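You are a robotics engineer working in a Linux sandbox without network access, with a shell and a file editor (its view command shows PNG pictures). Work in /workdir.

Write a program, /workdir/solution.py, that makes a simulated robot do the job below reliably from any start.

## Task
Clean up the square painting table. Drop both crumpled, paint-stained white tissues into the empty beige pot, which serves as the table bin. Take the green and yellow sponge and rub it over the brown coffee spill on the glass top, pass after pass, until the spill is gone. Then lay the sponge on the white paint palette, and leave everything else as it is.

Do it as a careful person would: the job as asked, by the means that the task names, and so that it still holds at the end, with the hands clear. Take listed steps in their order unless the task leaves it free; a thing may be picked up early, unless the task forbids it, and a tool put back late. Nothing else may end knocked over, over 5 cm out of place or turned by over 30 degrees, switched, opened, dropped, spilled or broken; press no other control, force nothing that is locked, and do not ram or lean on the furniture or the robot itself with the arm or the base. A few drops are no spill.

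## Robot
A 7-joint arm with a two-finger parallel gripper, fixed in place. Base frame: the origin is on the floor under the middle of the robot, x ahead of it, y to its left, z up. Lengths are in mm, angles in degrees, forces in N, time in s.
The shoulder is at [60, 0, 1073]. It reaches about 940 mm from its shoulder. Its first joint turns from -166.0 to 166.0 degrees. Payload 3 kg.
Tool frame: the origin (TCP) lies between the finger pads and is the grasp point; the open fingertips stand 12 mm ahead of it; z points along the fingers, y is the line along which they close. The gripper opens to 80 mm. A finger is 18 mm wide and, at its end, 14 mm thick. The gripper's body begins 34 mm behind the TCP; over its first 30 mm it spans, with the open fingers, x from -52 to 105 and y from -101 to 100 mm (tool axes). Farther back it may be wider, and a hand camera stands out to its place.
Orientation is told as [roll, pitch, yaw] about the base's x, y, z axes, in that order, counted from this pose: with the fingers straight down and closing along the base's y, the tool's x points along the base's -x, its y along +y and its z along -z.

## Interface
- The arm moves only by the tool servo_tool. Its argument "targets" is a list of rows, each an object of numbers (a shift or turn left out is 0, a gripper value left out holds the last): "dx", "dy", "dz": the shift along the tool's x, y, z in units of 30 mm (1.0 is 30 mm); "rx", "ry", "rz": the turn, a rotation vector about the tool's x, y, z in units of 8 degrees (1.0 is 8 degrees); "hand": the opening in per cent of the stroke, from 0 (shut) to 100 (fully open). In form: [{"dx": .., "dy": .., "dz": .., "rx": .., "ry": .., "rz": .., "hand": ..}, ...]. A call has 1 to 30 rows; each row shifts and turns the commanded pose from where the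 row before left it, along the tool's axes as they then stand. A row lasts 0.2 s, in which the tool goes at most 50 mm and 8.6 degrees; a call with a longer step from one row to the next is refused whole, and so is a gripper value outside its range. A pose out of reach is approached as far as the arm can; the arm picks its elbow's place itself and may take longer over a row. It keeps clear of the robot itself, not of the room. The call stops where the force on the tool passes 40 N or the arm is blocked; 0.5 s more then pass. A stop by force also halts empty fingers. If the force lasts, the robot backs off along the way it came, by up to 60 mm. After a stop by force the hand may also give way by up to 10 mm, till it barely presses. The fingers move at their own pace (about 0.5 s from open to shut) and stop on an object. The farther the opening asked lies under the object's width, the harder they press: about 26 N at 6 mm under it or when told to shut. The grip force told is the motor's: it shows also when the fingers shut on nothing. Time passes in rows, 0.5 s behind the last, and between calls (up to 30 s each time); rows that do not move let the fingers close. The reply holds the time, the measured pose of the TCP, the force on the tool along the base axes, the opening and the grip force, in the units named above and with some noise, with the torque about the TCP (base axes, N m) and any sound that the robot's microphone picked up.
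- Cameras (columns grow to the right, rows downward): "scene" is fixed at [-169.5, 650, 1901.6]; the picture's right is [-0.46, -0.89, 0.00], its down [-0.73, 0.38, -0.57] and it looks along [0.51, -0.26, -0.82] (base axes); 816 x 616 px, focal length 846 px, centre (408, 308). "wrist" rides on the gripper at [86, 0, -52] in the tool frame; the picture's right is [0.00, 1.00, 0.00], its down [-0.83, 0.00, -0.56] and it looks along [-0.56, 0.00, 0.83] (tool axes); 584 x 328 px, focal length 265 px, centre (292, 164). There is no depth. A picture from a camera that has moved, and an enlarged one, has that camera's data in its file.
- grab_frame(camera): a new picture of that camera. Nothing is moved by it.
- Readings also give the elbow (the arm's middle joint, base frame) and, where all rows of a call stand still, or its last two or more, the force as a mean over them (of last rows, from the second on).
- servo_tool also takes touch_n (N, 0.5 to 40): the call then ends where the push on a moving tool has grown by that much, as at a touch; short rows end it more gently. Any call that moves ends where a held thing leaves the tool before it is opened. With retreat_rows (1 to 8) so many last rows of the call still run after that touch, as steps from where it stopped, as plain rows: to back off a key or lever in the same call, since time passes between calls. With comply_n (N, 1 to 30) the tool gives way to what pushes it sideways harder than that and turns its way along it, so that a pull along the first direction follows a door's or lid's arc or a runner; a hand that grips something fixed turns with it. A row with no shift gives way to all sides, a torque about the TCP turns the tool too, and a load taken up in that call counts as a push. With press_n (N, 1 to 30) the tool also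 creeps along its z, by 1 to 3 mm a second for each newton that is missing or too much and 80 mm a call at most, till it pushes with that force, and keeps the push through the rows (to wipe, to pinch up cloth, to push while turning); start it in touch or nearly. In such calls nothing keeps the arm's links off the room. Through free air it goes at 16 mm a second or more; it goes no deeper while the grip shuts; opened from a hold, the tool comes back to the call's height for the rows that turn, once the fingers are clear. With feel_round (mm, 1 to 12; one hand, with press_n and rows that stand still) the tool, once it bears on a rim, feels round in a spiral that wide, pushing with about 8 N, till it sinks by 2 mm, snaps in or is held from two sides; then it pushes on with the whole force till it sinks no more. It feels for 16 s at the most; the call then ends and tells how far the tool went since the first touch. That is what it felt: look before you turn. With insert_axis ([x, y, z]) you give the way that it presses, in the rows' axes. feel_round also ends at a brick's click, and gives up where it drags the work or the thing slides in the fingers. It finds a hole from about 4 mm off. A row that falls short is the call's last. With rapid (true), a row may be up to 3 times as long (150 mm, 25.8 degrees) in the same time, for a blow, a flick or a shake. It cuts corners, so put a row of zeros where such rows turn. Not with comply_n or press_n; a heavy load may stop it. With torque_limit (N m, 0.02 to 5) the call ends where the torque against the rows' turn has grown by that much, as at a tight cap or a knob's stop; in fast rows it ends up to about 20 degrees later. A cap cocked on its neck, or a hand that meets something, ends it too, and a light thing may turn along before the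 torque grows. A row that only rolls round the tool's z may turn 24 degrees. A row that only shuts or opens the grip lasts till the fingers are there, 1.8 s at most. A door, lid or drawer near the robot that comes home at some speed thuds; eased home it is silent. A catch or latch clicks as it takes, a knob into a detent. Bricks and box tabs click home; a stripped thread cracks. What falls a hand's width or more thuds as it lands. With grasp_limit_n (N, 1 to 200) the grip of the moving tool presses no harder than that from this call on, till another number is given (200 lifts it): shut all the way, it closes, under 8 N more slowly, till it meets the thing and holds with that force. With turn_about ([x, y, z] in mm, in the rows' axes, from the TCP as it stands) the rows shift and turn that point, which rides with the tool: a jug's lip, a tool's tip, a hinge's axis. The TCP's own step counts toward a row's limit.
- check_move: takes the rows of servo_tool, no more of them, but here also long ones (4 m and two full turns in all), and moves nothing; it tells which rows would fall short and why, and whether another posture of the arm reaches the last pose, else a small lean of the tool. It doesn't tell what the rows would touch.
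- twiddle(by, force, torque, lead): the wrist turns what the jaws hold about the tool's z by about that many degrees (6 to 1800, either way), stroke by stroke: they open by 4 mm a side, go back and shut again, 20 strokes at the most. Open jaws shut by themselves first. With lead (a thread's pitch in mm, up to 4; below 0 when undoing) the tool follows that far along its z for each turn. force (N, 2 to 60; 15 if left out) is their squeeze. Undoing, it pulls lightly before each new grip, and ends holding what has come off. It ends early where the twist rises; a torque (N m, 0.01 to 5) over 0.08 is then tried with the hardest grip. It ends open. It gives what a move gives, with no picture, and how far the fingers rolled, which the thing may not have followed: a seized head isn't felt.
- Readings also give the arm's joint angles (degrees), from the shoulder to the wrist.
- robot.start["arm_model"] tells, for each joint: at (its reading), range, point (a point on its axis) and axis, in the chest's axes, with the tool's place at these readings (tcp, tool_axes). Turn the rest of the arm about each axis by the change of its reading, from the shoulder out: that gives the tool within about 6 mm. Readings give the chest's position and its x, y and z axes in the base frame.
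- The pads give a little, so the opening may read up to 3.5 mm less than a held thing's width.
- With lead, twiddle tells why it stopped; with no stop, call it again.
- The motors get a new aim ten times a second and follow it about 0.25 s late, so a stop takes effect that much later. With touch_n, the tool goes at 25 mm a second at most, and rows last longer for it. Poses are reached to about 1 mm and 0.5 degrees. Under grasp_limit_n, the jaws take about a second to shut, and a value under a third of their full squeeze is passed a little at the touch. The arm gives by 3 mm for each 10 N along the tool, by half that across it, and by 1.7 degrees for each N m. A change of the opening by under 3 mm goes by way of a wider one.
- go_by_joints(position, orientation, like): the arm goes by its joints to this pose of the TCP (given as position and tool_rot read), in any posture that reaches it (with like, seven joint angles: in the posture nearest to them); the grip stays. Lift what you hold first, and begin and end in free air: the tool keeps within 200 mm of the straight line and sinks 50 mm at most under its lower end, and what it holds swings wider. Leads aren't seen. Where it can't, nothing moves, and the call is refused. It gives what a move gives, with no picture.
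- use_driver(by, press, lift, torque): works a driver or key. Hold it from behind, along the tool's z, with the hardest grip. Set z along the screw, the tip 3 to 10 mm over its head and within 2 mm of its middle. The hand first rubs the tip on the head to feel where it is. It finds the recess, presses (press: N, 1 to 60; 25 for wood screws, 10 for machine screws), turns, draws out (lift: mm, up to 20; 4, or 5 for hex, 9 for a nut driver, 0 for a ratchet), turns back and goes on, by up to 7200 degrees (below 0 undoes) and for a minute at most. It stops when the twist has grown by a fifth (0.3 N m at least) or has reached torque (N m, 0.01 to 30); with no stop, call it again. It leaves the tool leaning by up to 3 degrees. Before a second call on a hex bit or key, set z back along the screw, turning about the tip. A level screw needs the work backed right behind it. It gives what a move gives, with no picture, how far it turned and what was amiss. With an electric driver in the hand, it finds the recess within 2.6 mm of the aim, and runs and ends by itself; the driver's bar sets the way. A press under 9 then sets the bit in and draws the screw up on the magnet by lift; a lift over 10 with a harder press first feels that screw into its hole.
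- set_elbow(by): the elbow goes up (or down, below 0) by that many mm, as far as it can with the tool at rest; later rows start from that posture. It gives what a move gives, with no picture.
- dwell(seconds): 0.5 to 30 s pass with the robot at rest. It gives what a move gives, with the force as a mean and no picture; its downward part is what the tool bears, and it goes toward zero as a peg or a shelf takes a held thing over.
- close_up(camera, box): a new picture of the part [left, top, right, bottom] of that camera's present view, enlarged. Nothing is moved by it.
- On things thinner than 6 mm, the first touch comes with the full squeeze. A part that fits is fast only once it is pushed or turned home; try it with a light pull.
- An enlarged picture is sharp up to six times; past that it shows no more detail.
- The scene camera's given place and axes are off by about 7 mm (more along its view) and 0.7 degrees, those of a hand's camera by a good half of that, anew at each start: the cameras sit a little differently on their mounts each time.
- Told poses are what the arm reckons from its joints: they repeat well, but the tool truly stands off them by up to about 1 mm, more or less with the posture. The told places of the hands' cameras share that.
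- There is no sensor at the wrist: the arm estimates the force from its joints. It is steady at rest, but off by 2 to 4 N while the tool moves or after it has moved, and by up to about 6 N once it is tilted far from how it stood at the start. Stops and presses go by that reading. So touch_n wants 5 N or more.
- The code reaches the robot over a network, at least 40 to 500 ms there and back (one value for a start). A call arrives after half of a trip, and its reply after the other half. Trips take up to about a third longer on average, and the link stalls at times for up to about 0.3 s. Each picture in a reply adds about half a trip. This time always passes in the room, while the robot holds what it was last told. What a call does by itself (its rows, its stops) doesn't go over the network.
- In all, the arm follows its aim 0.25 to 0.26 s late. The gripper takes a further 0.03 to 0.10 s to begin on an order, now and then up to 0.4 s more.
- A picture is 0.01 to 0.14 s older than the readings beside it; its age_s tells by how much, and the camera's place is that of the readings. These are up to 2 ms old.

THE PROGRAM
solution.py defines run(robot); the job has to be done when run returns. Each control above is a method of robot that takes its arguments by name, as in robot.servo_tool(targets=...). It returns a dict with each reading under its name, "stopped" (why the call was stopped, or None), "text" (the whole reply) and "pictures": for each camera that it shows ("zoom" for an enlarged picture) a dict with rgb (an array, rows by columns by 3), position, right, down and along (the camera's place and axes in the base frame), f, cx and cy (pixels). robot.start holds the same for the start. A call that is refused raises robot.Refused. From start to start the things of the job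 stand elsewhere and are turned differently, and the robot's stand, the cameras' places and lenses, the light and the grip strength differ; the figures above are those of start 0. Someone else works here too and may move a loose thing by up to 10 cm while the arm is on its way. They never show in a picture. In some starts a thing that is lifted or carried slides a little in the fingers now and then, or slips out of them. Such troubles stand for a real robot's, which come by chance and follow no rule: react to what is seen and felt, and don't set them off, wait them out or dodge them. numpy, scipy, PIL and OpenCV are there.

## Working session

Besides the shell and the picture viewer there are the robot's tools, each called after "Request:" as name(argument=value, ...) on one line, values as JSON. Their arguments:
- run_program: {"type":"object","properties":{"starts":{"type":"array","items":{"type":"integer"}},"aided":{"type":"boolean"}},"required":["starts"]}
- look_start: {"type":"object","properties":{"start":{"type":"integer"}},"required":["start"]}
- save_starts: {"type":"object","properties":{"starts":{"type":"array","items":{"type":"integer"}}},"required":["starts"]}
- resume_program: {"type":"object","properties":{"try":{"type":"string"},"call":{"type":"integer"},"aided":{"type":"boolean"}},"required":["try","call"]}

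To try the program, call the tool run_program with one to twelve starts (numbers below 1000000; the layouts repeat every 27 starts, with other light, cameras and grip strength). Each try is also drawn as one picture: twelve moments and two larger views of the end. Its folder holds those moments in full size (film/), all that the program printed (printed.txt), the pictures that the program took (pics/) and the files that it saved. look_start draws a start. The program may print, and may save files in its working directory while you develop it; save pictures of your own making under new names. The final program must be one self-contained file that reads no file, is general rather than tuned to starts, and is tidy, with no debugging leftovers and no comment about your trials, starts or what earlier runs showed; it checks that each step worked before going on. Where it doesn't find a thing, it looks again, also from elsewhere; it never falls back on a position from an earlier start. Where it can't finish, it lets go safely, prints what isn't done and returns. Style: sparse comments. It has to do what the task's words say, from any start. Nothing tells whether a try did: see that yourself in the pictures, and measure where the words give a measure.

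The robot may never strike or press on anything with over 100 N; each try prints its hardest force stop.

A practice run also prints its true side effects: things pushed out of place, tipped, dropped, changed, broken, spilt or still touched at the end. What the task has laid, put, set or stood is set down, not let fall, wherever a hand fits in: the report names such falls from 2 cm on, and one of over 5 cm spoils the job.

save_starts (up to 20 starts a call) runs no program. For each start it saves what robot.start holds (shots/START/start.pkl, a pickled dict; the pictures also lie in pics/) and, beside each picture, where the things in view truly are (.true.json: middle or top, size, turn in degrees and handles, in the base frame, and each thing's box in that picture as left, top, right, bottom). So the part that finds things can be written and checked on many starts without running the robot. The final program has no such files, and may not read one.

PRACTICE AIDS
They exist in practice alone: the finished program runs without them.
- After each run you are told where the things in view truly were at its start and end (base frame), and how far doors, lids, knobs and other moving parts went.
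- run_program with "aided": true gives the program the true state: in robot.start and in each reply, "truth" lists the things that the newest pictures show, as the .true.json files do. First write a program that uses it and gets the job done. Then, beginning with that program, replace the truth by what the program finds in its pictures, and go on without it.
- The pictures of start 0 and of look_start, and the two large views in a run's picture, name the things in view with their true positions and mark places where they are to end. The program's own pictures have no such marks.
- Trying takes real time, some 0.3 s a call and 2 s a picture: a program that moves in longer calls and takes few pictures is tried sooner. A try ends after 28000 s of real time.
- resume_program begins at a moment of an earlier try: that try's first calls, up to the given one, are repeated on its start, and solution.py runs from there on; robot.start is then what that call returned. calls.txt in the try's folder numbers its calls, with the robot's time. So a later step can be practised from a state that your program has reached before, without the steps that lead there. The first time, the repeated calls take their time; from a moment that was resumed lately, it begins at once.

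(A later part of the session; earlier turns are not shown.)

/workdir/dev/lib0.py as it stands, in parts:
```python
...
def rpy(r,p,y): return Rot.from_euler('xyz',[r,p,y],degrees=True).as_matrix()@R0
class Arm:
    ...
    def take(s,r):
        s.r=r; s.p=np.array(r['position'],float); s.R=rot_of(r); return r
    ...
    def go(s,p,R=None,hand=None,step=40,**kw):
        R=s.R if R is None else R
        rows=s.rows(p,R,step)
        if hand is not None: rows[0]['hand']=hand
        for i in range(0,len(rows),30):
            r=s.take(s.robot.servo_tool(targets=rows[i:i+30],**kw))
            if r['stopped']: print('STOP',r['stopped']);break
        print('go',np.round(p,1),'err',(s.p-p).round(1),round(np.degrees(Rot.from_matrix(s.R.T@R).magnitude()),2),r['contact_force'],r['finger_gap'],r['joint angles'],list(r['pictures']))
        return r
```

View /workdir/dev/a.png

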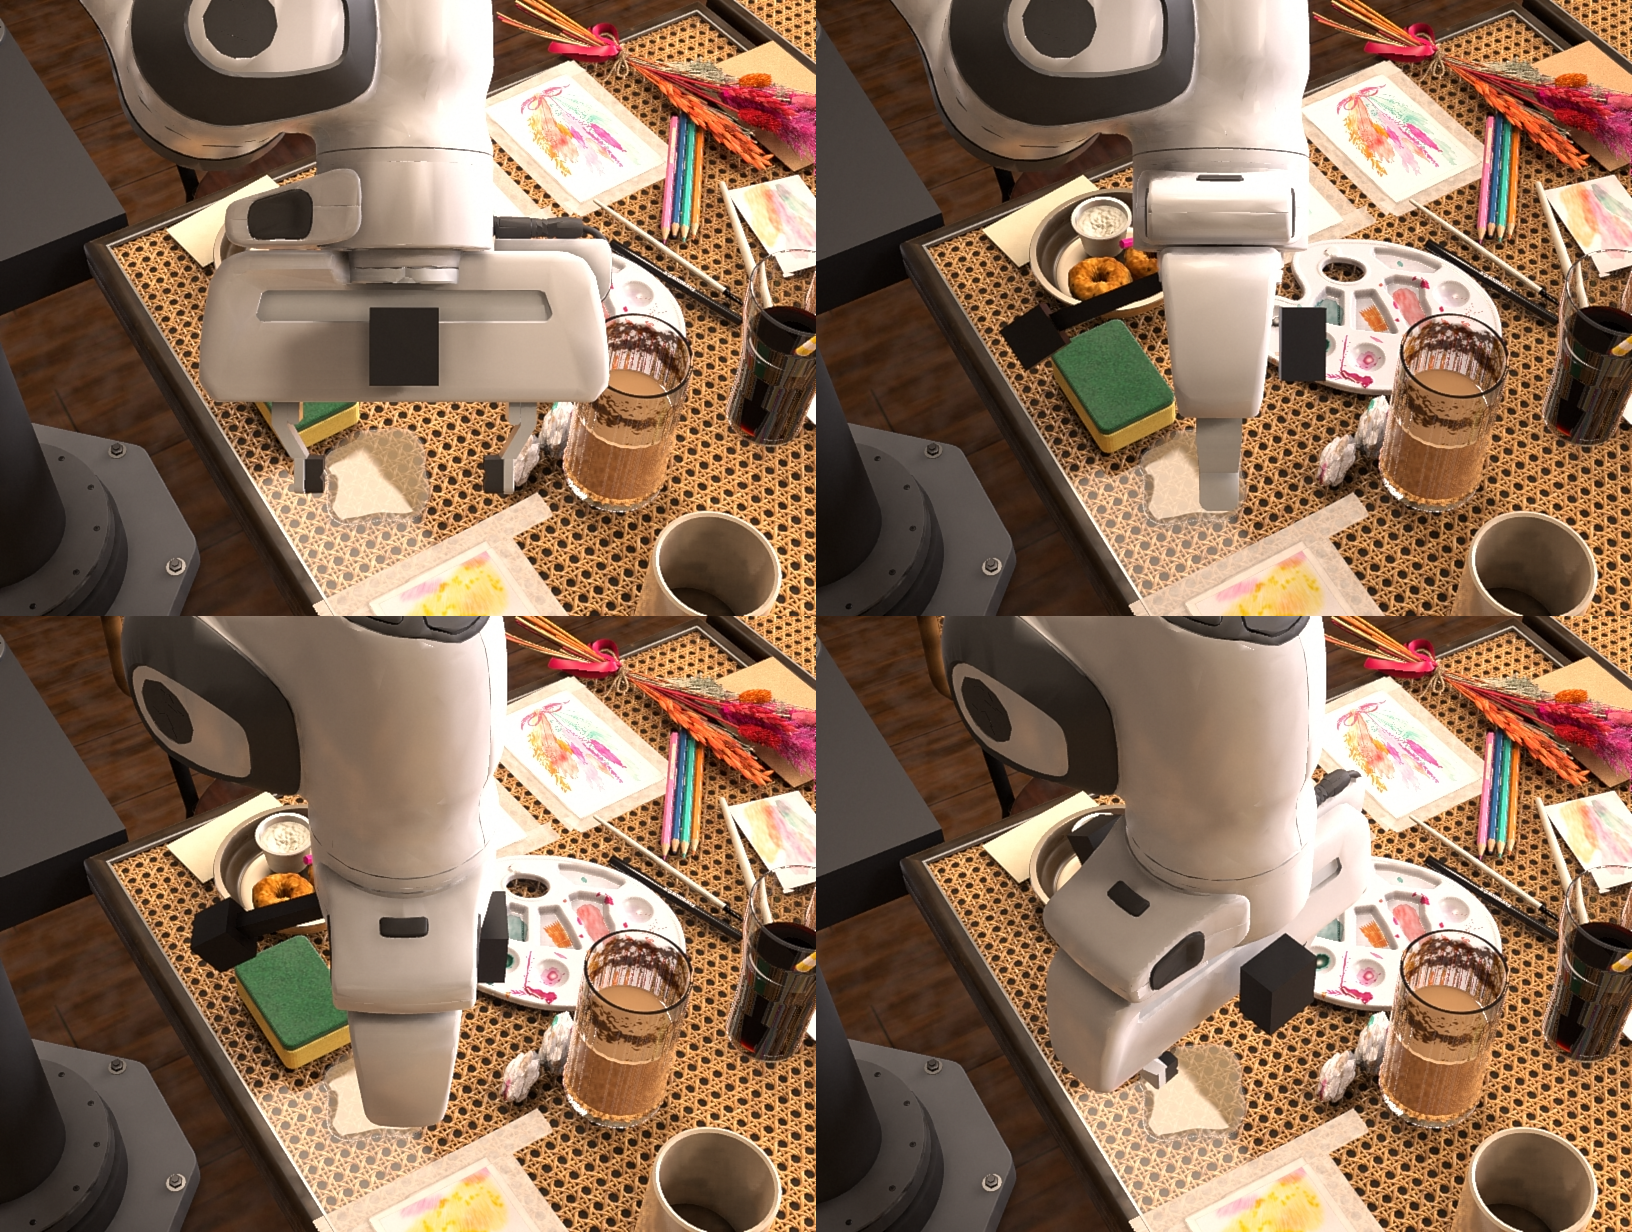

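View /workdir/dev/b.png

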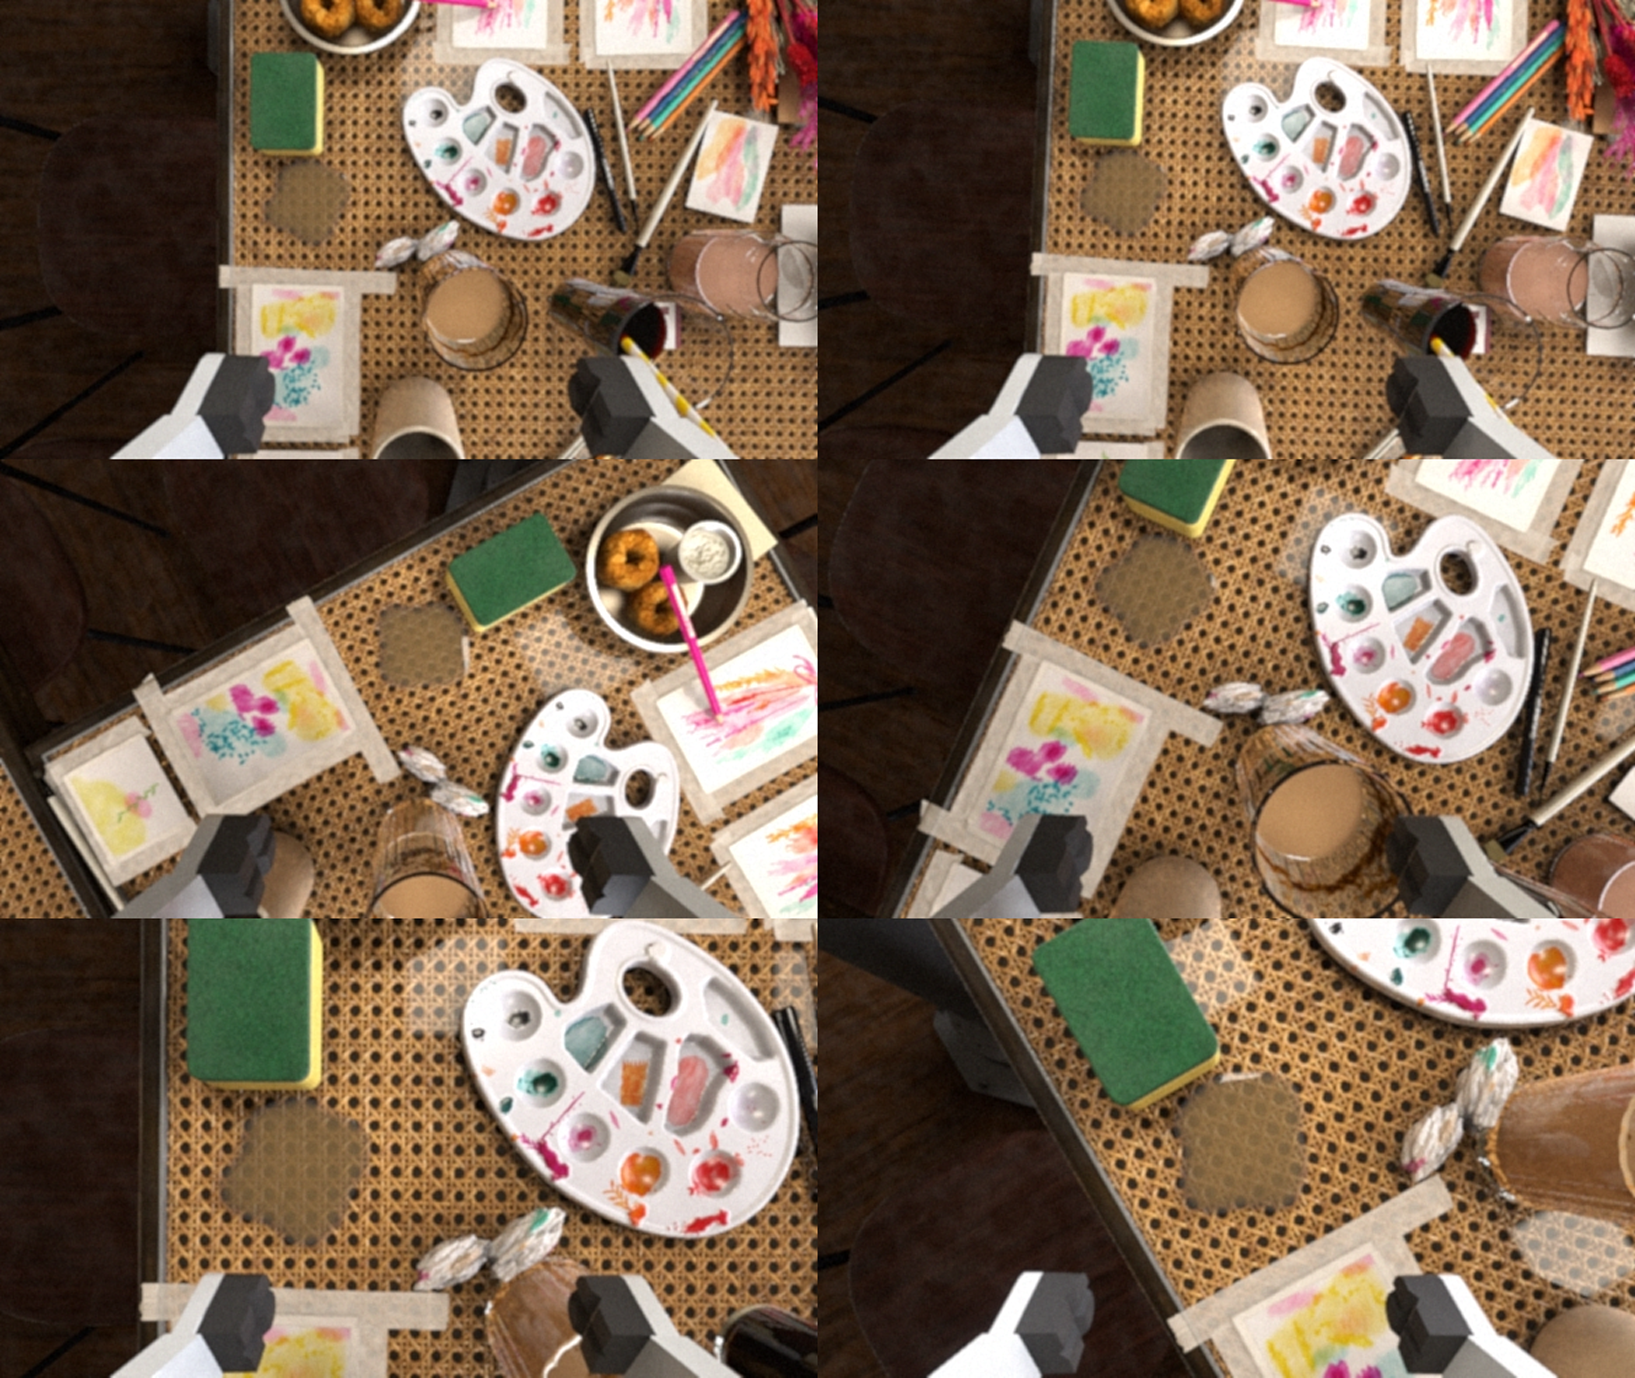

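```bash
cd /workdir; cat > dev/clear.py <<'E'
import numpy as np,time
from scipy.spatial.transform import Rotation as Rot
from scipy.optimize import minimize
R0=np.diag([-1.,1,-1])
def ring(x0,x1,y0,y1,z,s=9):
    xs=np.linspace(x0,x1,int((x1-x0)/s)+2);ys=np.linspace(y0,y1,int((y1-y0)/s)+2)
    return [(x,y,z) for x in xs for y in (y0,y1)]+[(x,y,z) for x in (x0,x1) for y in ys[1:-1]]
def body():
    P=[]
    for z,hx,hy in ((-34,19,95),(-48,22,101),(-64,25,101),(-80,27,100),(-94,29,98),(-108,28,100)): P+=ring(-hx,hx,-hy,hy,z,12)
    for z in (-43,-55,-66,-78): P+=ring(-52,-30,-16,16,z,12)
    for x,z in ((106,-66),(90,-79),(77,-60),(94,-47)): P+=[(x,y,z) for y in (-18,0,18)]
    for x in (40,55,70): P+=[(x,y,-96+.29*x+d) for y in (-7,7) for d in (-7,7)]
    for z in range(-108,-200,-15): P+=[(45*np.cos(a),45*np.sin(a),z) for a in np.arange(0,6.28,.3)]
    for z in (-110,-128,-145): P+=ring(-41,41,-88,-25,z,14)
    return np.array(P)
def fingers(g):
    P=[]
    for z,hx,a,b in ((12,9,0,14),(-5,9,0,14),(-16,10,5,20),(-27,10.5,10,26)):
        P+=[(x,s*(g/2+y),z) for x in(-hx,0,hx) for y in (a,b) for s in (-1,1)]
    return np.array(P)
B=body()
def ori(tx,ty,yaw): return (Rot.from_rotvec([-ty,tx,0],degrees=True).inv()*Rot.from_euler('z',yaw,degrees=True)).as_matrix()@R0
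def dist(W,cyl):
    d=1e9
    for x,y,r,h in cyl:
        a=np.hypot(W[:,0]-x,W[:,1]-y)-r;b=W[:,2]-h
        d=min(d,(np.hypot(np.maximum(a,0),np.maximum(b,0))+np.minimum(np.maximum(a,b),0)).min())
    return d
def ev(v,t,ang,cyl,mode,offmax):
    R=ori(*v[:3]);u=np.array([np.cos(ang),np.sin(ang),0]);n=np.array([-u[1],u[0],0])
    y=R[:,1];w=2*np.sqrt((26*y@u)**2+(13*y@n)**2+(13*y[2])**2)
    F=fingers(w+10)@R.T
    off=np.clip(v[3],-offmax,offmax)
    p=np.array([*t,0.])+(u*off if mode==0 else n*off*.3);p[2]=max(12,2-F[:,2].min())
    W=B@R.T+p
    mis=np.degrees(np.arcsin(min(1,abs(y@(u if mode==0 else n))/np.hypot(*y[:2]))))
    c=min(dist(W,cyl),W[:,2].min(),dist(F+p,cyl)+3)
    return c-max(0,mis-25),mis,p[2],off
G=(620,422,36.5,142);FL=(640,553,52,195);PAL=(475,467,88,9);SP=(435,250,50,32)
for name,t,ang,pot in (('A',(573,403),-50,(724,404)),('B',(583,361),-58,(717,380)),('9',(700,401),75,(779,385)),('16',(692,378),75,(773,371)),('14',(711,462),60,(740,375))):
  cyl=[G,FL,PAL,SP,(*pot,40,100)]
  for mode,om in ((0,0),(0,10),(1,10)):
    rs=np.random.RandomState(0);V=rs.uniform([-45,-45,-180,-10],[45,45,180,10],(1500,4))
    f=lambda v:-ev(v,t,np.radians(ang),cyl,mode,om)[0]
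    s=np.array([f(v) for v in V]);res=[minimize(f,V[i],method='Nelder-Mead',options=dict(maxfev=250,initial_simplex=V[i]+np.vstack([np.zeros(4),5*np.eye(4)]))) for i in np.argsort(s)[:6]]
    b=min(res,key=lambda r:r.fun);print(name,mode,om,b.x[:3].round(0),np.round(ev(b.x,t,np.radians(ang),cyl,mode,om),1))
E
time python3 dev/clear.py; python3 -c "
import json
for i in (9,14,16):
  print([x['corners'] for x in json.load(open(f'/workdir/shots/{i}/pics/000_scene.true.json'))['things'] if 'tissue' in x['name']])"
```

```text
A 0 0 [ 35.  30. -32.] [-10.1  25.   35.4   0. ]
A 0 10 [ 25.  15. -28.] [ -1.7  25.   29.1 -10. ]
A 1 10 [30. 33. 11.] [  6.4  20.4  33.5 -10. ]
B 0 0 [ 24.  21. 101.] [11.4 25.  30.2  0. ]
B 0 10 [ 19.  20. -79.] [17.4 24.  27.9  7.9]
B 1 10 [ 8. 29. 23.] [ 17.8   5.1  32.1 -10. ]
9 0 0 [ 27.  41. 104.] [-7.6 17.4 33.   0. ]
9 0 10 [28. 39. 97.] [ -4.   11.2  31.2 -10. ]
9 1 10 [  9.  38. 150.] [  3.2  19.   37.2 -10. ]
16 0 0 [  14.   56. -115.] [-1.1  4.8 21.1  0. ]
16 0 10 [  26.   46. -104.] [  5.8   4.7  22.8 -10. ]
16 1 10 [ 11.  34. 153.] [  7.5  14.2  36.2 -10. ]
14 0 0 [-35. -10. -91.] [ 2.5 25.  32.7  0. ]
14 0 10 [-35.  -1. -94.] [ 4.4 25.  31.7 10. ]
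14 1 10 [-22. -25. 146.] [10.4  2.4 35.6 -5.2]
[[[713.0, 418.0, 758.0], [699.0, 425.0, 764.0], [694.0, 374.0, 763.0], [700.0, 374.0, 764.0]], [[597.0, 343.0, 767.0], [578.0, 381.0, 763.0], [567.0, 373.0, 765.0], [585.0, 343.0, 762.0]]]
[[[727.0, 526.0, 758.0], [714.0, 536.0, 764.0], [698.0, 487.0, 763.0], [704.0, 486.0, 764.0]], [[597.0, 393.0, 767.0], [578.0, 431.0, 763.0], [568.0, 423.0, 765.0], [585.0, 393.0, 762.0]]]
[[[705.0, 446.0, 758.0], [691.0, 452.0, 764.0], [686.0, 401.0, 763.0], [693.0, 401.0, 764.0]], [[597.0, 393.0, 767.0], [578.0, 431.0, 763.0], [567.0, 423.0, 765.0], [585.0, 393.0, 762.0]]]
real	0m12.967s
user	0m12.758s
sys	0m0.131s
```

```bash
cd /workdir; python3 - <<'E'
s=open('dev/clear.py').read()
s=s[:s.index('def ev(')]
s=s.replace("Rot.from_rotvec([-ty,tx,0],degrees=True).inv()","Rot.from_rotvec([ty,-tx,0],degrees=True)")
s+='''
def ev(v,t,ang,cyl,nd=0.,zmax=8,xmax=5):
    R=ori(*v[:3]);u=np.array([np.cos(ang),np.sin(ang),0]);n=np.array([-u[1],u[0],0])
    A=R.T@np.c_[26*u,13*n,[0,0,13]];S=A@A.T
    w=2*np.sqrt(S[1,1])
    q=np.array([v[3],v[4]]);e=q-np.clip(q,[-xmax,-4],[xmax,zmax]);S2=S[np.ix_([0,2],[0,2])]
    m=np.sqrt(e@np.linalg.solve(S2,e))
    p=np.array([*t,13.])-R@[v[3],0,v[4]]
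    F=fingers(w+10)@R.T+p
    W=B@R.T+p
    c=min(dist(W,cyl),W[:,2].min()+1,dist(F,cyl)+3)
    mis=np.degrees(np.arcsin(min(1,abs(R[:,1]@u))))
    return c-5*max(0,1.5-F[:,2].min())-100*max(0,m-nd),mis,p[2],w,dist(W,cyl),W[:,2].min(),dist(F,cyl)
G=(620,422,36.5,142);FL=(640,553,52,195);PAL=(478,467,84,9);SP=(435,250,50,32)
if __name__=='__main__':
 for name,t,ang,pot in (('A',(573,403),-50,(724,404)),('B',(583,361),-58,(717,380)),('9',(700,401),79,(779,385)),('16',(692,378),79,(773,371)),('14',(711,462),66,(740,375))):
  cyl=[G,FL,PAL,SP,(*pot,40,100)]
  for nd in (0,.3):
    rs=np.random.RandomState(0);V=rs.uniform([-55,-55,-180,-5,0],[55,55,180,5,8],(4000,5))
    f=lambda v:-ev(v,t,np.radians(ang),cyl,nd)[0]
    s=np.array([f(v) for v in V]);res=[minimize(f,V[i],method='Nelder-Mead',options=dict(maxfev=500,initial_simplex=V[i]+np.vstack([np.zeros(5),4*np.eye(5)]))) for i in np.argsort(s)[:14]]
    seen=[]
    for b in sorted(res,key=lambda r:r.fun):
        if any(abs(b.x[2]-y)<30 for y in seen) or len(seen)>2:continue
        seen.append(b.x[2]);print(name,nd,b.x.round(0),np.round(ev(b.x,t,np.radians(ang),cyl,nd),1))
'''
open('dev/clear.py','w').write(s)
E
time python3 dev/clear.py
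```

```text
A 0 [  45.   34. -146.   -5.    8.] [ 3.2 84.8 21.6 51.8  3.2  2.2  0.2]
A 0 [31.  7. 11. -5.  8.] [-0.2 61.1 17.3 47.2 -0.2  8.2 -3.2]
A 0 [25. 30. 50.  2.  8.] [-0.9 79.7 20.2 51.4 -0.8 -1.9 -3.8]
A 0.3 [  45.   35. -144.   -9.   10.] [ 5.5 86.3 25.4 51.9  5.5  4.5  3.9]
A 0.3 [29. 14. 16. -5. 12.] [ 3.4 66.6 20.6 48.8  3.4  9.2  0.4]
A 0.3 [ 31.  -7. -24.  -7.  13.] [ 1.4 27.  20.1 33.1  1.4 10.4 -1.5]
B 0 [28.  9. 15. -5.  8.] [13.2 73.3 17.5 50.4 13.2 12.3 10.2]
B 0 [  41.   23. -161.   -4.    8.] [12.  78.2 21.6 51.2 12.  11.   9. ]
B 0 [  23.   43. -118.   -5.    8.] [11.7 60.  22.  46.9 11.9 10.7 23.6]
B 0.3 [  36.   30. -157.   -7.   12.] [16.8 77.2 25.7 51.  16.8 15.9 13.8]
B 0.3 [28.  7. 12. -8. 11.] [15.5 70.7 18.4 49.8 15.5 14.5 12.5]
B 0.3 [  23.   43. -118.   -5.   12.] [14.9 59.7 25.  46.8 14.9 13.9 25.7]
9 0 [-1. -4. 26. -4.  8.] [-1.4 52.4 21.2 44.1 -1.4 48.5 13.2]
9 0 [  1.  -0. 128.   1.   8.] [-1.8 49.  21.  42.8 -1.8 53.1 12.1]
9 0 [  -4.   -8. -156.    5.    5.] [-3.1 54.4 18.4 44.9 -3.1 40.9 14.2]
9 0.3 [ -5.  -7.  27. -10.   7.] [-0.5 51.8 21.2 43.9 -0.5 46.2  7.6]
9 0.3 [ -2.   4. 127.   8.  11.] [-1.6 48.1 24.7 42.4 -1.6 56.3 12.5]
9 0.3 [  -7.   -9. -155.   10.    7.] [-2.6 53.2 21.9 44.5 -2.6 43.9  8.5]
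16 0 [  18.   51. -110.   -2.    8.] [ 2.8  8.6 19.3 26.9  2.8  1.8  7.5]
16 0 [  6.   8. 142.  -4.   8.] [-0.5 61.9 20.9 47.5 -0.5 38.5 14.1]
16 0 [ 2.  1.  1. -5.  8.] [-3.9 77.4 20.8 51.1 -3.9 51.6 17.7]
16 0.3 [  18.   51. -110.   -2.   13.] [ 6.8  8.6 22.5 26.9  6.8  5.8  8.7]
16 0.3 [  9.   8. 144.  -8.  11.] [ 0.3 62.9 24.4 47.8  0.3 37.6 12.5]
16 0.3 [ 5. 11. -3. -4. 12.] [-2.7 76.2 24.6 50.9 -2.7 38.  21. ]
14 0 [-10.   0. 148.   5.   7.] [ 0.4 80.4 20.7 51.5  0.4 42.6 17.6]
14 0 [ -1.   2. -19.  -5.   6.] [-5.9 84.9 19.2 51.8 -5.9 50.  11.6]
14 0 [ 5. -0. 77.  1.  4.] [-6.9 11.3 17.3 27.4 -6.9 42.2 22.6]
14 0.3 [-10.  -2. 152.   9.   7.] [ 1.3 82.8 21.  51.7  1.3 41.8 16.9]
14 0.3 [-16.   3. -97.  -6.  12.] [-4.8 16.3 24.5 28.9 -4.8 30.7 30.1]
14 0.3 [ -3.   4. -19.  -9.   7.] [-4.9 84.7 20.6 51.8 -4.9 49.1 13.9]
real	0m46.688s
user	0m46.774s
sys	0m0.021s
```

```bash
cd /workdir; cat >> dev/lib0.py <<'E'
def ori(tx,ty,yaw): return (Rot.from_rotvec([ty,-tx,0],degrees=True)*Rot.from_euler('z',yaw,degrees=True)).as_matrix()@R0
def proj(c,P):
    d=np.asarray(P,float)-c['position'];z=d@c['along']
    return np.stack([c['cx']+c['f']*(d@c['right'])/z,c['cy']+c['f']*(d@c['down'])/z],-1)
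def zoom(robot,P,w=136):
    u,v=proj(robot.start['pictures']['scene'],P)
    return robot.close_up(camera='scene',box=[int(u-w/2),int(v-w*.377),int(u+w/2),int(v+w*.377)])
def tr(r,n): return [(x['centre'],x.get('top_z'),x.get('corners')) for x in r.get('truth',[]) if n in x['name']]
E
sed -i "s/,r\['joint angles'\],list(r\['pictures'\]))/,np.round(r['joint angles']).astype(int))/" dev/lib0.py
cat dev/lib0.py > solution.py; cat >> solution.py <<'E'
def run(robot):
    a=Arm(robot); out=[]
    cam=robot.start['pictures']['scene']
    zoom(robot,[620,422,820],200);zoom(robot,[779,385,800],200)
    P=cam['position']+cam['along']*620
    v=cam['along']; az=np.degrees(np.arctan2(v[1],v[0])); el=np.degrees(np.arcsin(-v[2]))
    for R in (rpy(-el,0,az-90),rpy(0,el,az)):
        r=a.go(P+R[:,2]*60-R[:,0]*25,R,hand=30)
        z=zoom(robot,P,260)
        out.append((a.p,a.R,z['pictures']))
    pickle.dump(out,open('hand.pkl','wb'))
    # drag the free tissue with one finger
    R=ori(0,0,0)
    f=np.array([583,361,776.]); p=f-R@[0,47,12]
    R=ori(10,0,0); p=f-R@[9,47,12]
    a.go([p[0]-40,p[1],1020],R,hand=100)
    a.go(p+[-40,0,30],R)
    a.go(p+[0,0,12],R,step=15)
    r=a.go(p+[0,0,-10],R,step=2,touch_n=5);print(r['text'][:300])
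    z=zoom(robot,f,200);print(tr(z,'tissue'))
    a.go(a.p+[0,-35,0],R,step=5)
    z=zoom(robot,f,200);print(tr(z,'tissue'))
    a.go(a.p+[-20,0,50],R,step=15)
    z=zoom(robot,f,200);print(tr(z,'tissue'))
    t=np.array(min(tr(z,'tissue'))[0])
    R=ori(0,0,0)
    a.go(t+[0,0,50],R);a.go(t+[0,0,5],R,step=8,touch_n=8)
    for lim in (3,8,200):
        r=a.take(robot.servo_tool(targets=[{'hand':0},{},{},{}],grasp_limit_n=lim));print(lim,r['finger_gap'],r['finger_force'],r['clock'])
    z=zoom(robot,f,200);print(tr(z,'tissue'))
    a.go(t+[-30,0,60],R,step=10)
    z=robot.grab_frame(camera='wrist');print(tr(z,'tissue'))
    a.go(t+[0,0,6],R,step=10)
    r=a.take(robot.servo_tool(targets=[{'hand':100}]))
    a.go(t+[-30,0,100],R)
E
```

```text
(no output)
```

Request:
run_program(starts=[9], aided=true)

```text
start 9: the program ran to its end; ended at 40 s after 26 calls; force stops 0; side effects: none; picture: runs/004_start9/film.png
truly, at the start (base frame, mm): crumpled tissue middle [700.0, 401.0, 762.0]; brush pot middle [779.0, 385.0, 800.0], turned 178.0 degrees; crumpled tissue middle [583.0, 361.0, 763.0]; sponge middle [435.0, 250.0, 766.0]; used palette middle [475.0, 467.0, 754.0], turned -90.0 degrees; lentil doughnut middle [336.0, 290.0, 767.0]
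truly, at the end (base frame, mm): crumpled tissue middle [700.0, 401.0, 762.0]; brush pot middle [779.0, 385.0, 800.0], turned 178.0 degrees; crumpled tissue middle [600.0, 331.0, 762.0]; sponge middle [435.0, 250.0, 766.0]; used palette middle [475.0, 467.0, 754.0], turned -90.0 degrees; ribbed glass middle [634.0, 426.0, 821.0], turned -90.0 degrees; bottom tape on the garden painting middle [615.0, 267.0, 751.0], turned -92.0 degrees; left tape on the garden painting middle [703.0, 312.0, 750.0], turned 0.0 degrees; garden painting middle [697.0, 257.0, 750.0], turned -90.0 degrees; flared glass middle [640.0, 553.0, 824.0], turned -90.0 degrees; striped paper straw middle [655.0, 555.0, 852.0], turned -90.0 degrees; magenta pencil middle [333.0, 390.0, 780.0], turned 97.0 degrees; lentil doughnut middle [334.0, 341.0, 766.0]; right tape on the garden painting middle [696.0, 203.0, 750.0], turned 0.0 degrees; lentil doughnut middle [336.0, 290.0, 767.0]; steel bowl middle [317.0, 315.0, 766.0], turned -90.0 degrees
, 4.0] 80.1 [ 18  37  12 116 -33  21  56]
clock: 17.6
position: [589.4, 314.2, 779.5]
tool_rot: [0.4, -10.0, -0.1]
contact_force: [1.0, 0.4, 4.0]
wrist_torque: [0.1, 0.02, 0.08]
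finger_gap: 80.1
finger_force: 0.1
joint angles: [17.5, 37.4, 11.8, 115.7, -32.6, 21.3, 56.3]
elbow: [298.9, 93.0, 1274.9]
joints allow a turn about the tool's z of
[([700.0, 401.0, 762.0], 777.0, [[713.0, 418.0, 758.0], [699.0, 425.0, 764.0], [694.0, 374.0, 763.0], [700.0, 374.0, 764.0]]), ([583.0, 361.0, 760.0], 771.0, [[596.0, 343.0, 765.0], [577.0, 382.0, 761.0], [567.0, 373.0, 763.0], [585.0, 343.0, 759.0]])]
go [589.4 279.2 779.5] err [ 0.1  0.1 -0.6] 0.32 [-2.1, 0.4, 1.0] 80.1 [ 15  36  11 119 -33  20  54]
[([700.0, 401.0, 762.0], 777.0, [[713.0, 418.0, 758.0], [699.0, 425.0, 764.0], [694.0, 374.0, 763.0], [700.0, 374.0, 764.0]]), ([580.0, 353.0, 761.0], 772.0, [[602.0, 357.0, 766.0], [591.0, 369.0, 761.0], [560.0, 355.0, 759.0], [568.0, 337.0, 762.0]])]
go [569.5 279.3 828.9] err [-0.4 -0.4  0. ] 0.41 [1.1, 1.2, 0.1] 80.1 [ 13  27  14 125 -30  22  52]
[([700.0, 401.0, 762.0], 777.0, [[713.0, 418.0, 758.0], [699.0, 425.0, 764.0], [694.0, 374.0, 763.0], [700.0, 374.0, 764.0]]), ([580.0, 353.0, 761.0], 772.0, [[602.0, 357.0, 766.0], [591.0, 369.0, 761.0], [560.0, 355.0, 759.0], [568.0, 337.0, 762.0]])]
go [580. 353. 811.] err [-0.3  1.3  0.1] 0.14 [1.0, -0.9, 0.8] 80.1 [ 14  38  20 108 -20  38  47]
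STOP stopped in row 3: the force on the tool changed by as much as was asked; the commanded pose now lies on the row's line, as far along as the tool got
go [580. 353. 766.] err [ 0.7  1.1 31.4] 0.75 [-2.0, -1.2, 2.3] 80.1 [ 14  40  21 108 -22  36  48]
3 0.0 7.8 30.5
8 0.0 7.9 31.9
200 0.0 7.2 33.3
[([700.0, 401.0, 762.0], 777.0, [[713.0, 418.0, 758.0], [699.0, 425.0, 764.0], [694.0, 374.0, 763.0], [700.0, 374.0, 764.0]]), ([580.0, 353.0, 761.0], 772.0, [[602.0, 357.0, 766.0], [591.0, 369.0, 761.0], [560.0, 355.0, 759.0], [568.0, 337.0, 762.0]])]
go [550. 353. 821.] err [ 0.4 -0.1 -0.3] 0.14 [-0.3, 0.0, -0.5] 0.0 [ 14  34  22 114 -21  36  50]
[([700.0, 401.0, 762.0], 777.0, [[713.0, 418.0, 758.0], [699.0, 425.0, 764.0], [694.0, 374.0, 763.0], [700.0, 374.0, 764.0]]), ([580.0, 353.0, 761.0], 772.0, [[602.0, 357.0, 766.0], [591.0, 369.0, 761.0], [560.0, 355.0, 759.0], [568.0, 337.0, 762.0]])]
go [580. 353. 767.] err [-0.2  0.9  3.3] 0.2 [-4.0, 0.2, 8.9] 0.0 [ 16  43  19 107 -23  34  49]
go [550. 353. 861.] err [ 0.  -0.8 -3.5] 0.64 [1.1, -0.4, -1.0] 80.1 [ 12  29  24 115 -17  39  47]
```

```bash
cd /workdir; ls runs/004_start9/pics/*.png; python3 -c "
import pickle,cv2,numpy as np,glob
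o=[cv2.imread(f) for f in sorted(glob.glob('runs/004_start9/pics/*zoom.png'))]
o=[cv2.resize(x,(816,616)) for x in o]
cv2.imwrite('dev/a.png',np.vstack([np.hstack(o[:2]),np.hstack(o[2:4])]))
cv2.imwrite('dev/b.png',cv2.resize(np.vstack([np.hstack(o[4:6]),np.hstack(o[6:8])]),None,fx=.7,fy=.7))
h=pickle.load(open('runs/004_start9/hand.pkl','rb'))
for p,R,c in h: c=c['zoom'];print(c['f'],c['cx'],c['cy'],c['rgb'].shape,R.T@(c['position']-p))
"
```

```text
runs/004_start9/pics/000_scene.png
runs/004_start9/pics/000_wrist.png
runs/004_start9/pics/001_zoom.png
runs/004_start9/pics/002_zoom.png
runs/004_start9/pics/004_zoom.png
runs/004_start9/pics/007_zoom.png
runs/004_start9/pics/013_zoom.png
runs/004_start9/pics/016_zoom.png
runs/004_start9/pics/018_zoom.png
runs/004_start9/pics/025_zoom.png
runs/004_start9/pics/027_wrist.png
2655.8 408.0 308.0 (616, 816, 3) [  22.40712454 -618.98188017  -62.21657973]
2655.8 408.0 308.0 (616, 816, 3) [646.10395095   1.02668183 -59.21554265]
```

View /workdir/dev/a.png

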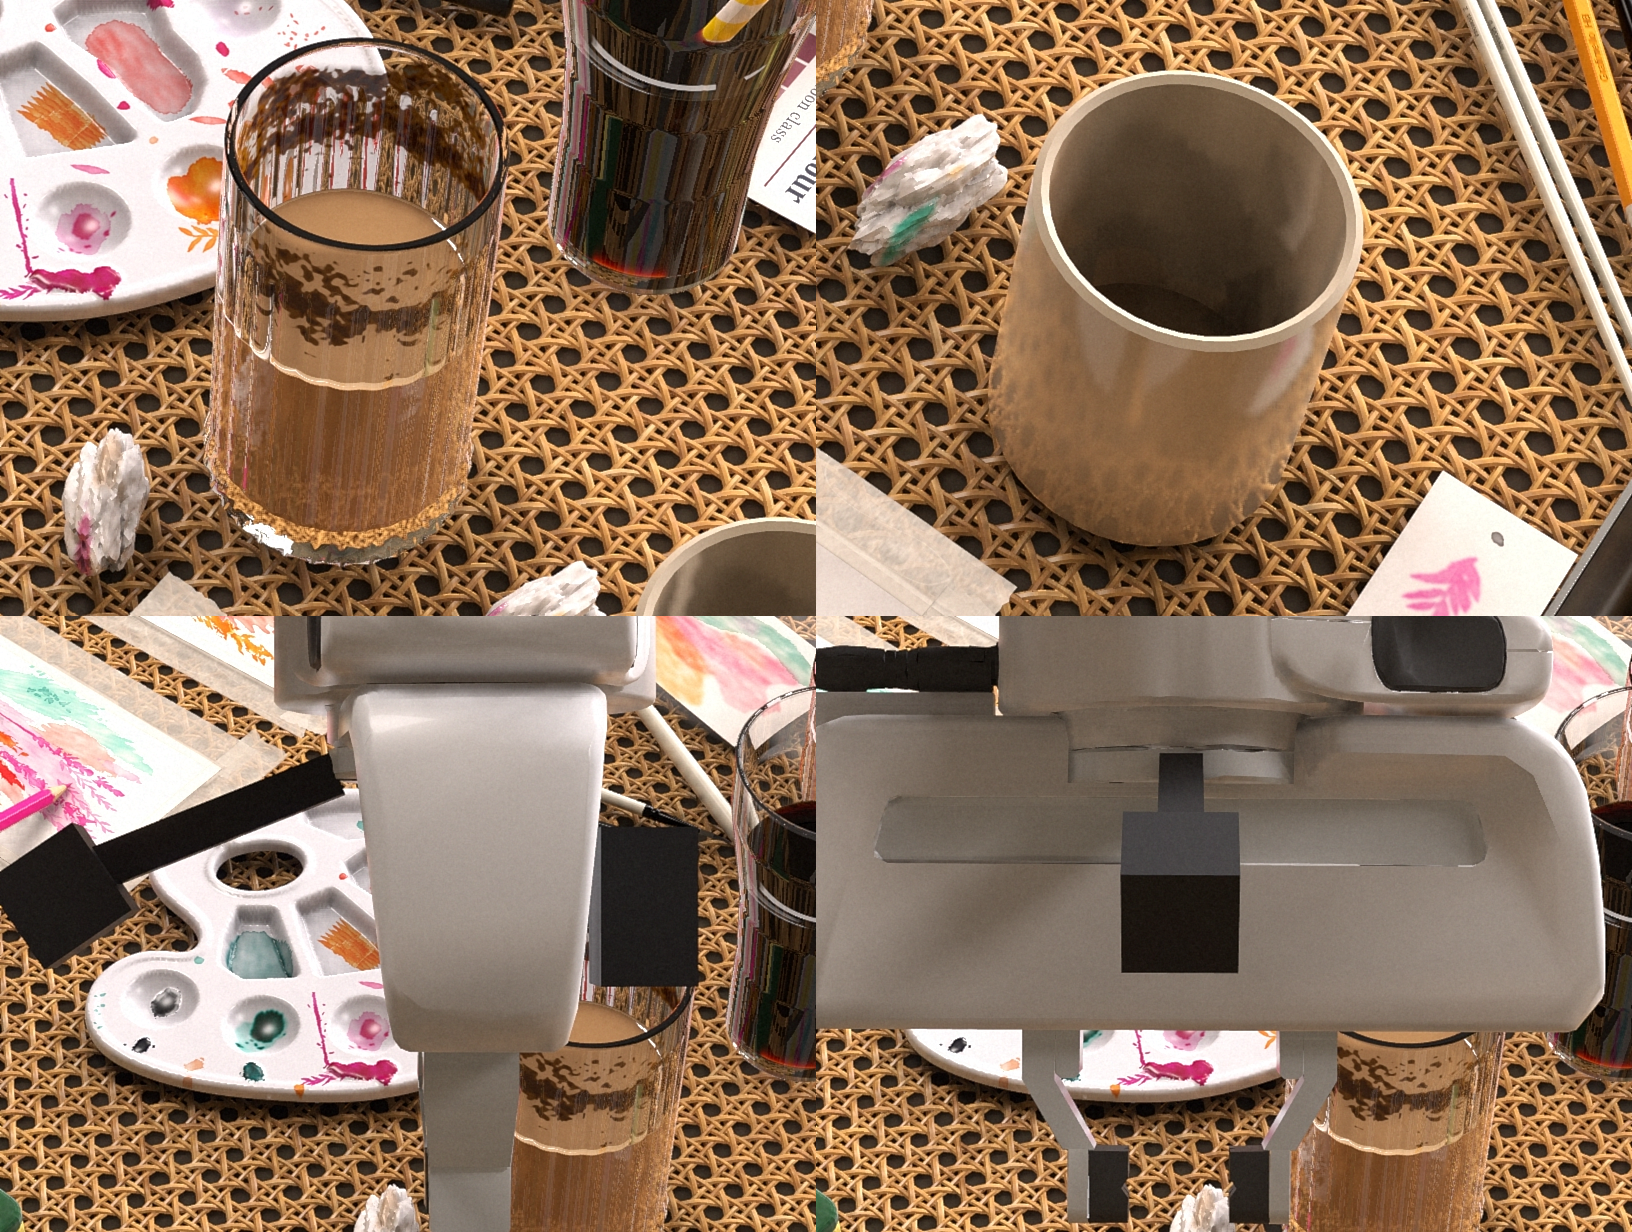

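View /workdir/dev/b.png

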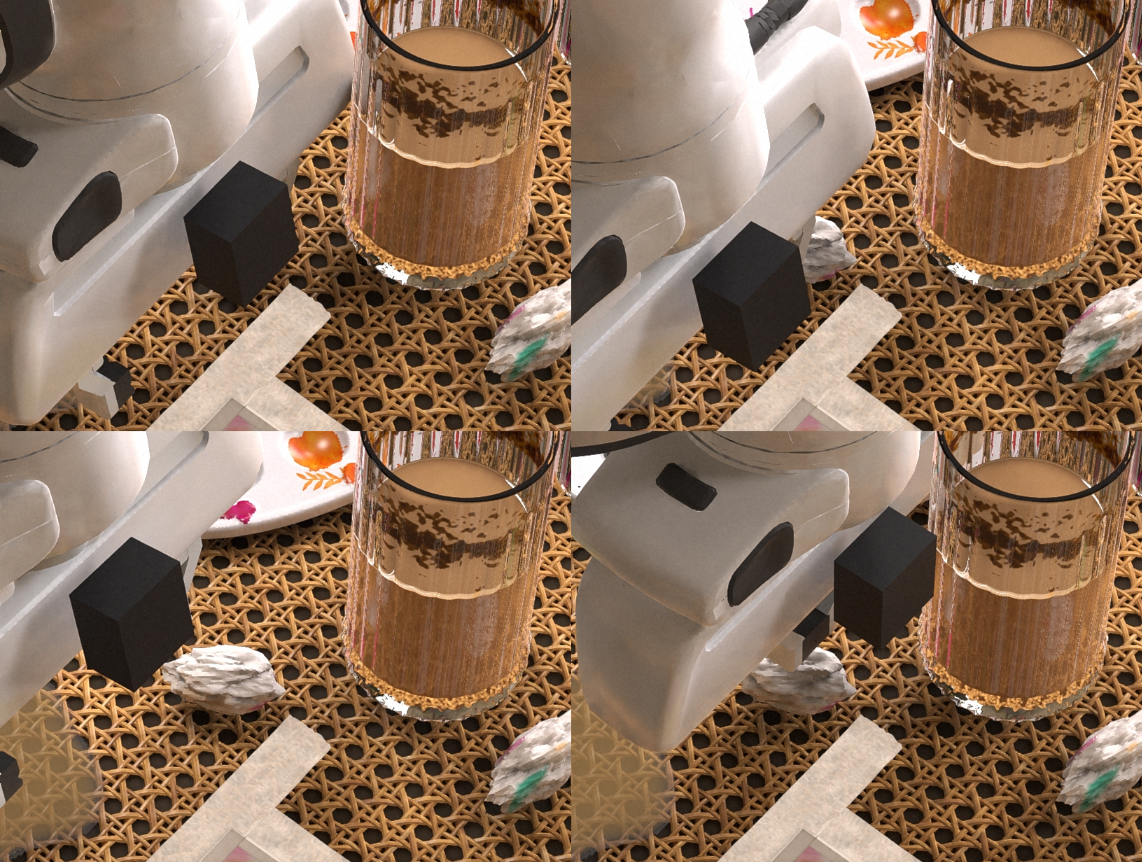

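```bash
cd /workdir; python3 - <<'E'
s=open('dev/clear.py').read()
a=s.index('def body');b=s.index('def fingers')
s=s[:a]+'''def body():
    P=[]
    for z,hx,hy in ((-34,18,94),(-42,20,101),(-60,22,101),(-80,24,100),(-100,26,98),(-108,22,100)):
        P+=[(x+np.sign(x)*(abs(x)==hx)*(1-abs(y)/hy)*(-z-34)*.1,y,z) for x,y,z in ring(-hx,hx,-hy,hy,z,12)]
    for z in (-45,-57,-69,-81): P+=ring(-52,-30,-15,15,z,12)
    for x,z in ((109,-69),(89,-82),(76,-62.5),(96,-49.5)): P+=[(x,y,z) for y in (-12,0,12)]
    for x in (40,55,70): P+=[(x,y,-105.6+.387*x+d) for y in (-5,5) for d in (-5,5)]
    for z in range(-108,-200,-15): P+=[(44.5*np.cos(a),44.5*np.sin(a),z) for a in np.arange(0,6.28,.3)]
    for z in (-110,-128,-145): P+=ring(-38,38,-88,-25,z,14)
    return np.array(P)
'''+s[b:]
s=s.replace("p=np.array([*t,13.])-R@[v[3],0,v[4]]","y0=np.clip(v[5],-min(12,(72-w)/2),min(12,(72-w)/2));p=np.array([*t,13.])-R@[v[3],y0,v[4]]").replace("fingers(w+10)","fingers(w+8+2*abs(y0))")
s=s.replace("[-55,-55,-180,-5,0],[55,55,180,5,8],(4000,5)","[-55,-55,-180,-5,0,-9],[55,55,180,5,8,9],(4000,6)").replace("np.zeros(5),4*np.eye(5)","np.zeros(6),4*np.eye(6)").replace("maxfev=500","maxfev=700")
s=s.replace("c-5*max(0,1.5-F[:,2].min())","c-5*max(0,1.5-min(F[:,2].min(),(fingers(10)@R.T+p)[:,2].min()))")
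open('dev/clear.py','w').write(s)
E
time python3 dev/clear.py
```

```text
A 0 [  54.   15. -158.   -5.    8.  -11.] [ 4.7 68.4 22.4 49.3  4.7  3.7  1.7]
A 0 [29. 22. 29.  1.  8. -8.] [ 3.  79.8 20.8 51.4  3.   2.   0. ]
A 0 [ 30.  -7. -14.  -5.   8.  36.] [ 2.3 35.9 17.3 37.   2.3 11.3 -0.6]
A 0.3 [  49.   28. -154.   -7.   11.   -5.] [ 7.2 77.2 24.9 51.   7.2  6.2  4.2]
A 0.3 [ 29.  -5. -16.  -9.  13.  11.] [ 6.2 34.7 19.1 36.5  6.2 15.2  4.2]
A 0.3 [ 32.  19.  22.   0.  12. -14.] [ 6.1 73.3 23.5 50.4  6.1  5.1  3.1]
B 0 [17. 22. 57. -5.  8. 10.] [18.  64.9 18.1 48.4 18.  17.  23. ]
B 0 [  7.  44. -91.  -5.   8.  13.] [16.6 35.1 20.7 36.7 16.6 15.6 13.6]
B 0 [17.  9. 18. -5.  8. 15.] [16.  76.3 18.4 50.9 16.  33.2 13. ]
B 0.3 [12. 24. 64. -9. 12. -3.] [21.4 57.6 19.5 46.  21.4 20.4 22.7]
B 0.3 [ 11.  44. -94.  -6.  12.  13.] [19.3 38.2 24.3 38.1 19.3 18.3 16.3]
B 0.3 [15.  9. 17. -8. 10. 16.] [19.  74.6 19.6 50.6 19.  37.6 16. ]
9 0 [ -0.   2. 129.   4.   8.   2.] [ 0.6 49.9 20.9 43.1  0.6 52.9 14.4]
9 0 [-2. -1. 25. -1.  8. -5.] [ 0.3 53.8 21.  44.7  0.3 53.5 14.4]
9 0 [  -3.   -0. -158.   -1.    8.    5.] [-1.5 56.9 21.  45.8 -1.5 52.7 14.5]
9 0.3 [ -3.   5. 128.  10.  10.   2.] [ 1.1 48.9 23.7 42.8  1.1 54.9 11.4]
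9 0.3 [-3. -2. 25. -3. 12. -4.] [ 0.1 54.  25.  44.8  0.1 56.  15. ]
9 0.3 [  -7.   -2. -156.    6.   12.    5.] [-0.1 55.1 25.6 45.2 -0.1 54.6 12.9]
16 0 [  18.   50. -110.   -0.    8.    4.] [ 3.7  8.7 17.9 26.9  3.8  2.8  8.1]
16 0 [  1.   3. 147.  -5.   8. -10.] [ 2.  67.3 20.3 49.   2.  48.8 15.4]
16 0 [ -3.  -6.  21.   4.   8. -12.] [-0.9 57.1 19.6 45.9 -0.9 44.   9.5]
16 0.3 [  17.   48. -110.    3.   13.   -3.] [ 8.1  8.6 18.7 26.9  8.1  7.1  5.8]
16 0.3 [  5.  10. 151.  -7.  12.  -8.] [ 3.8 69.3 23.  49.5  3.8 38.4 16.7]
16 0.3 [ 12.  34.  70. -10.  13.   3.] [ 2.4  8.6 17.8 26.9  2.4  1.4  7.3]
14 0 [ -8.  -2. 150.   5.   8.  14.] [ 3.4 81.9 20.3 51.6  3.4 42.6 18.7]
14 0 [-49. -25.  29.   1.   8.   8.] [ 0.5 37.6 16.8 37.8  0.5 -0.5 -2.4]
14 0 [ -4.   2. -24.  -5.   8.   7.] [-1.9 89.4 21.3 52.  -1.9 52.7 13.1]
14 0.3 [-48. -25.  28.   2.  13.   7.] [ 4.  38.1 19.  38.1  4.   3.   1. ]
14 0.3 [ -9.  -5. 151.   5.  11.  16.] [ 3.7 80.  22.5 51.4  3.7 40.1 19.6]
14 0.3 [ -7.   4. -25.  -8.  10.  67.] [-0.9 88.7 23.9 52.  -0.9 54.3 12.7]
real	0m59.557s
user	0m59.549s
sys	0m0.061s
```

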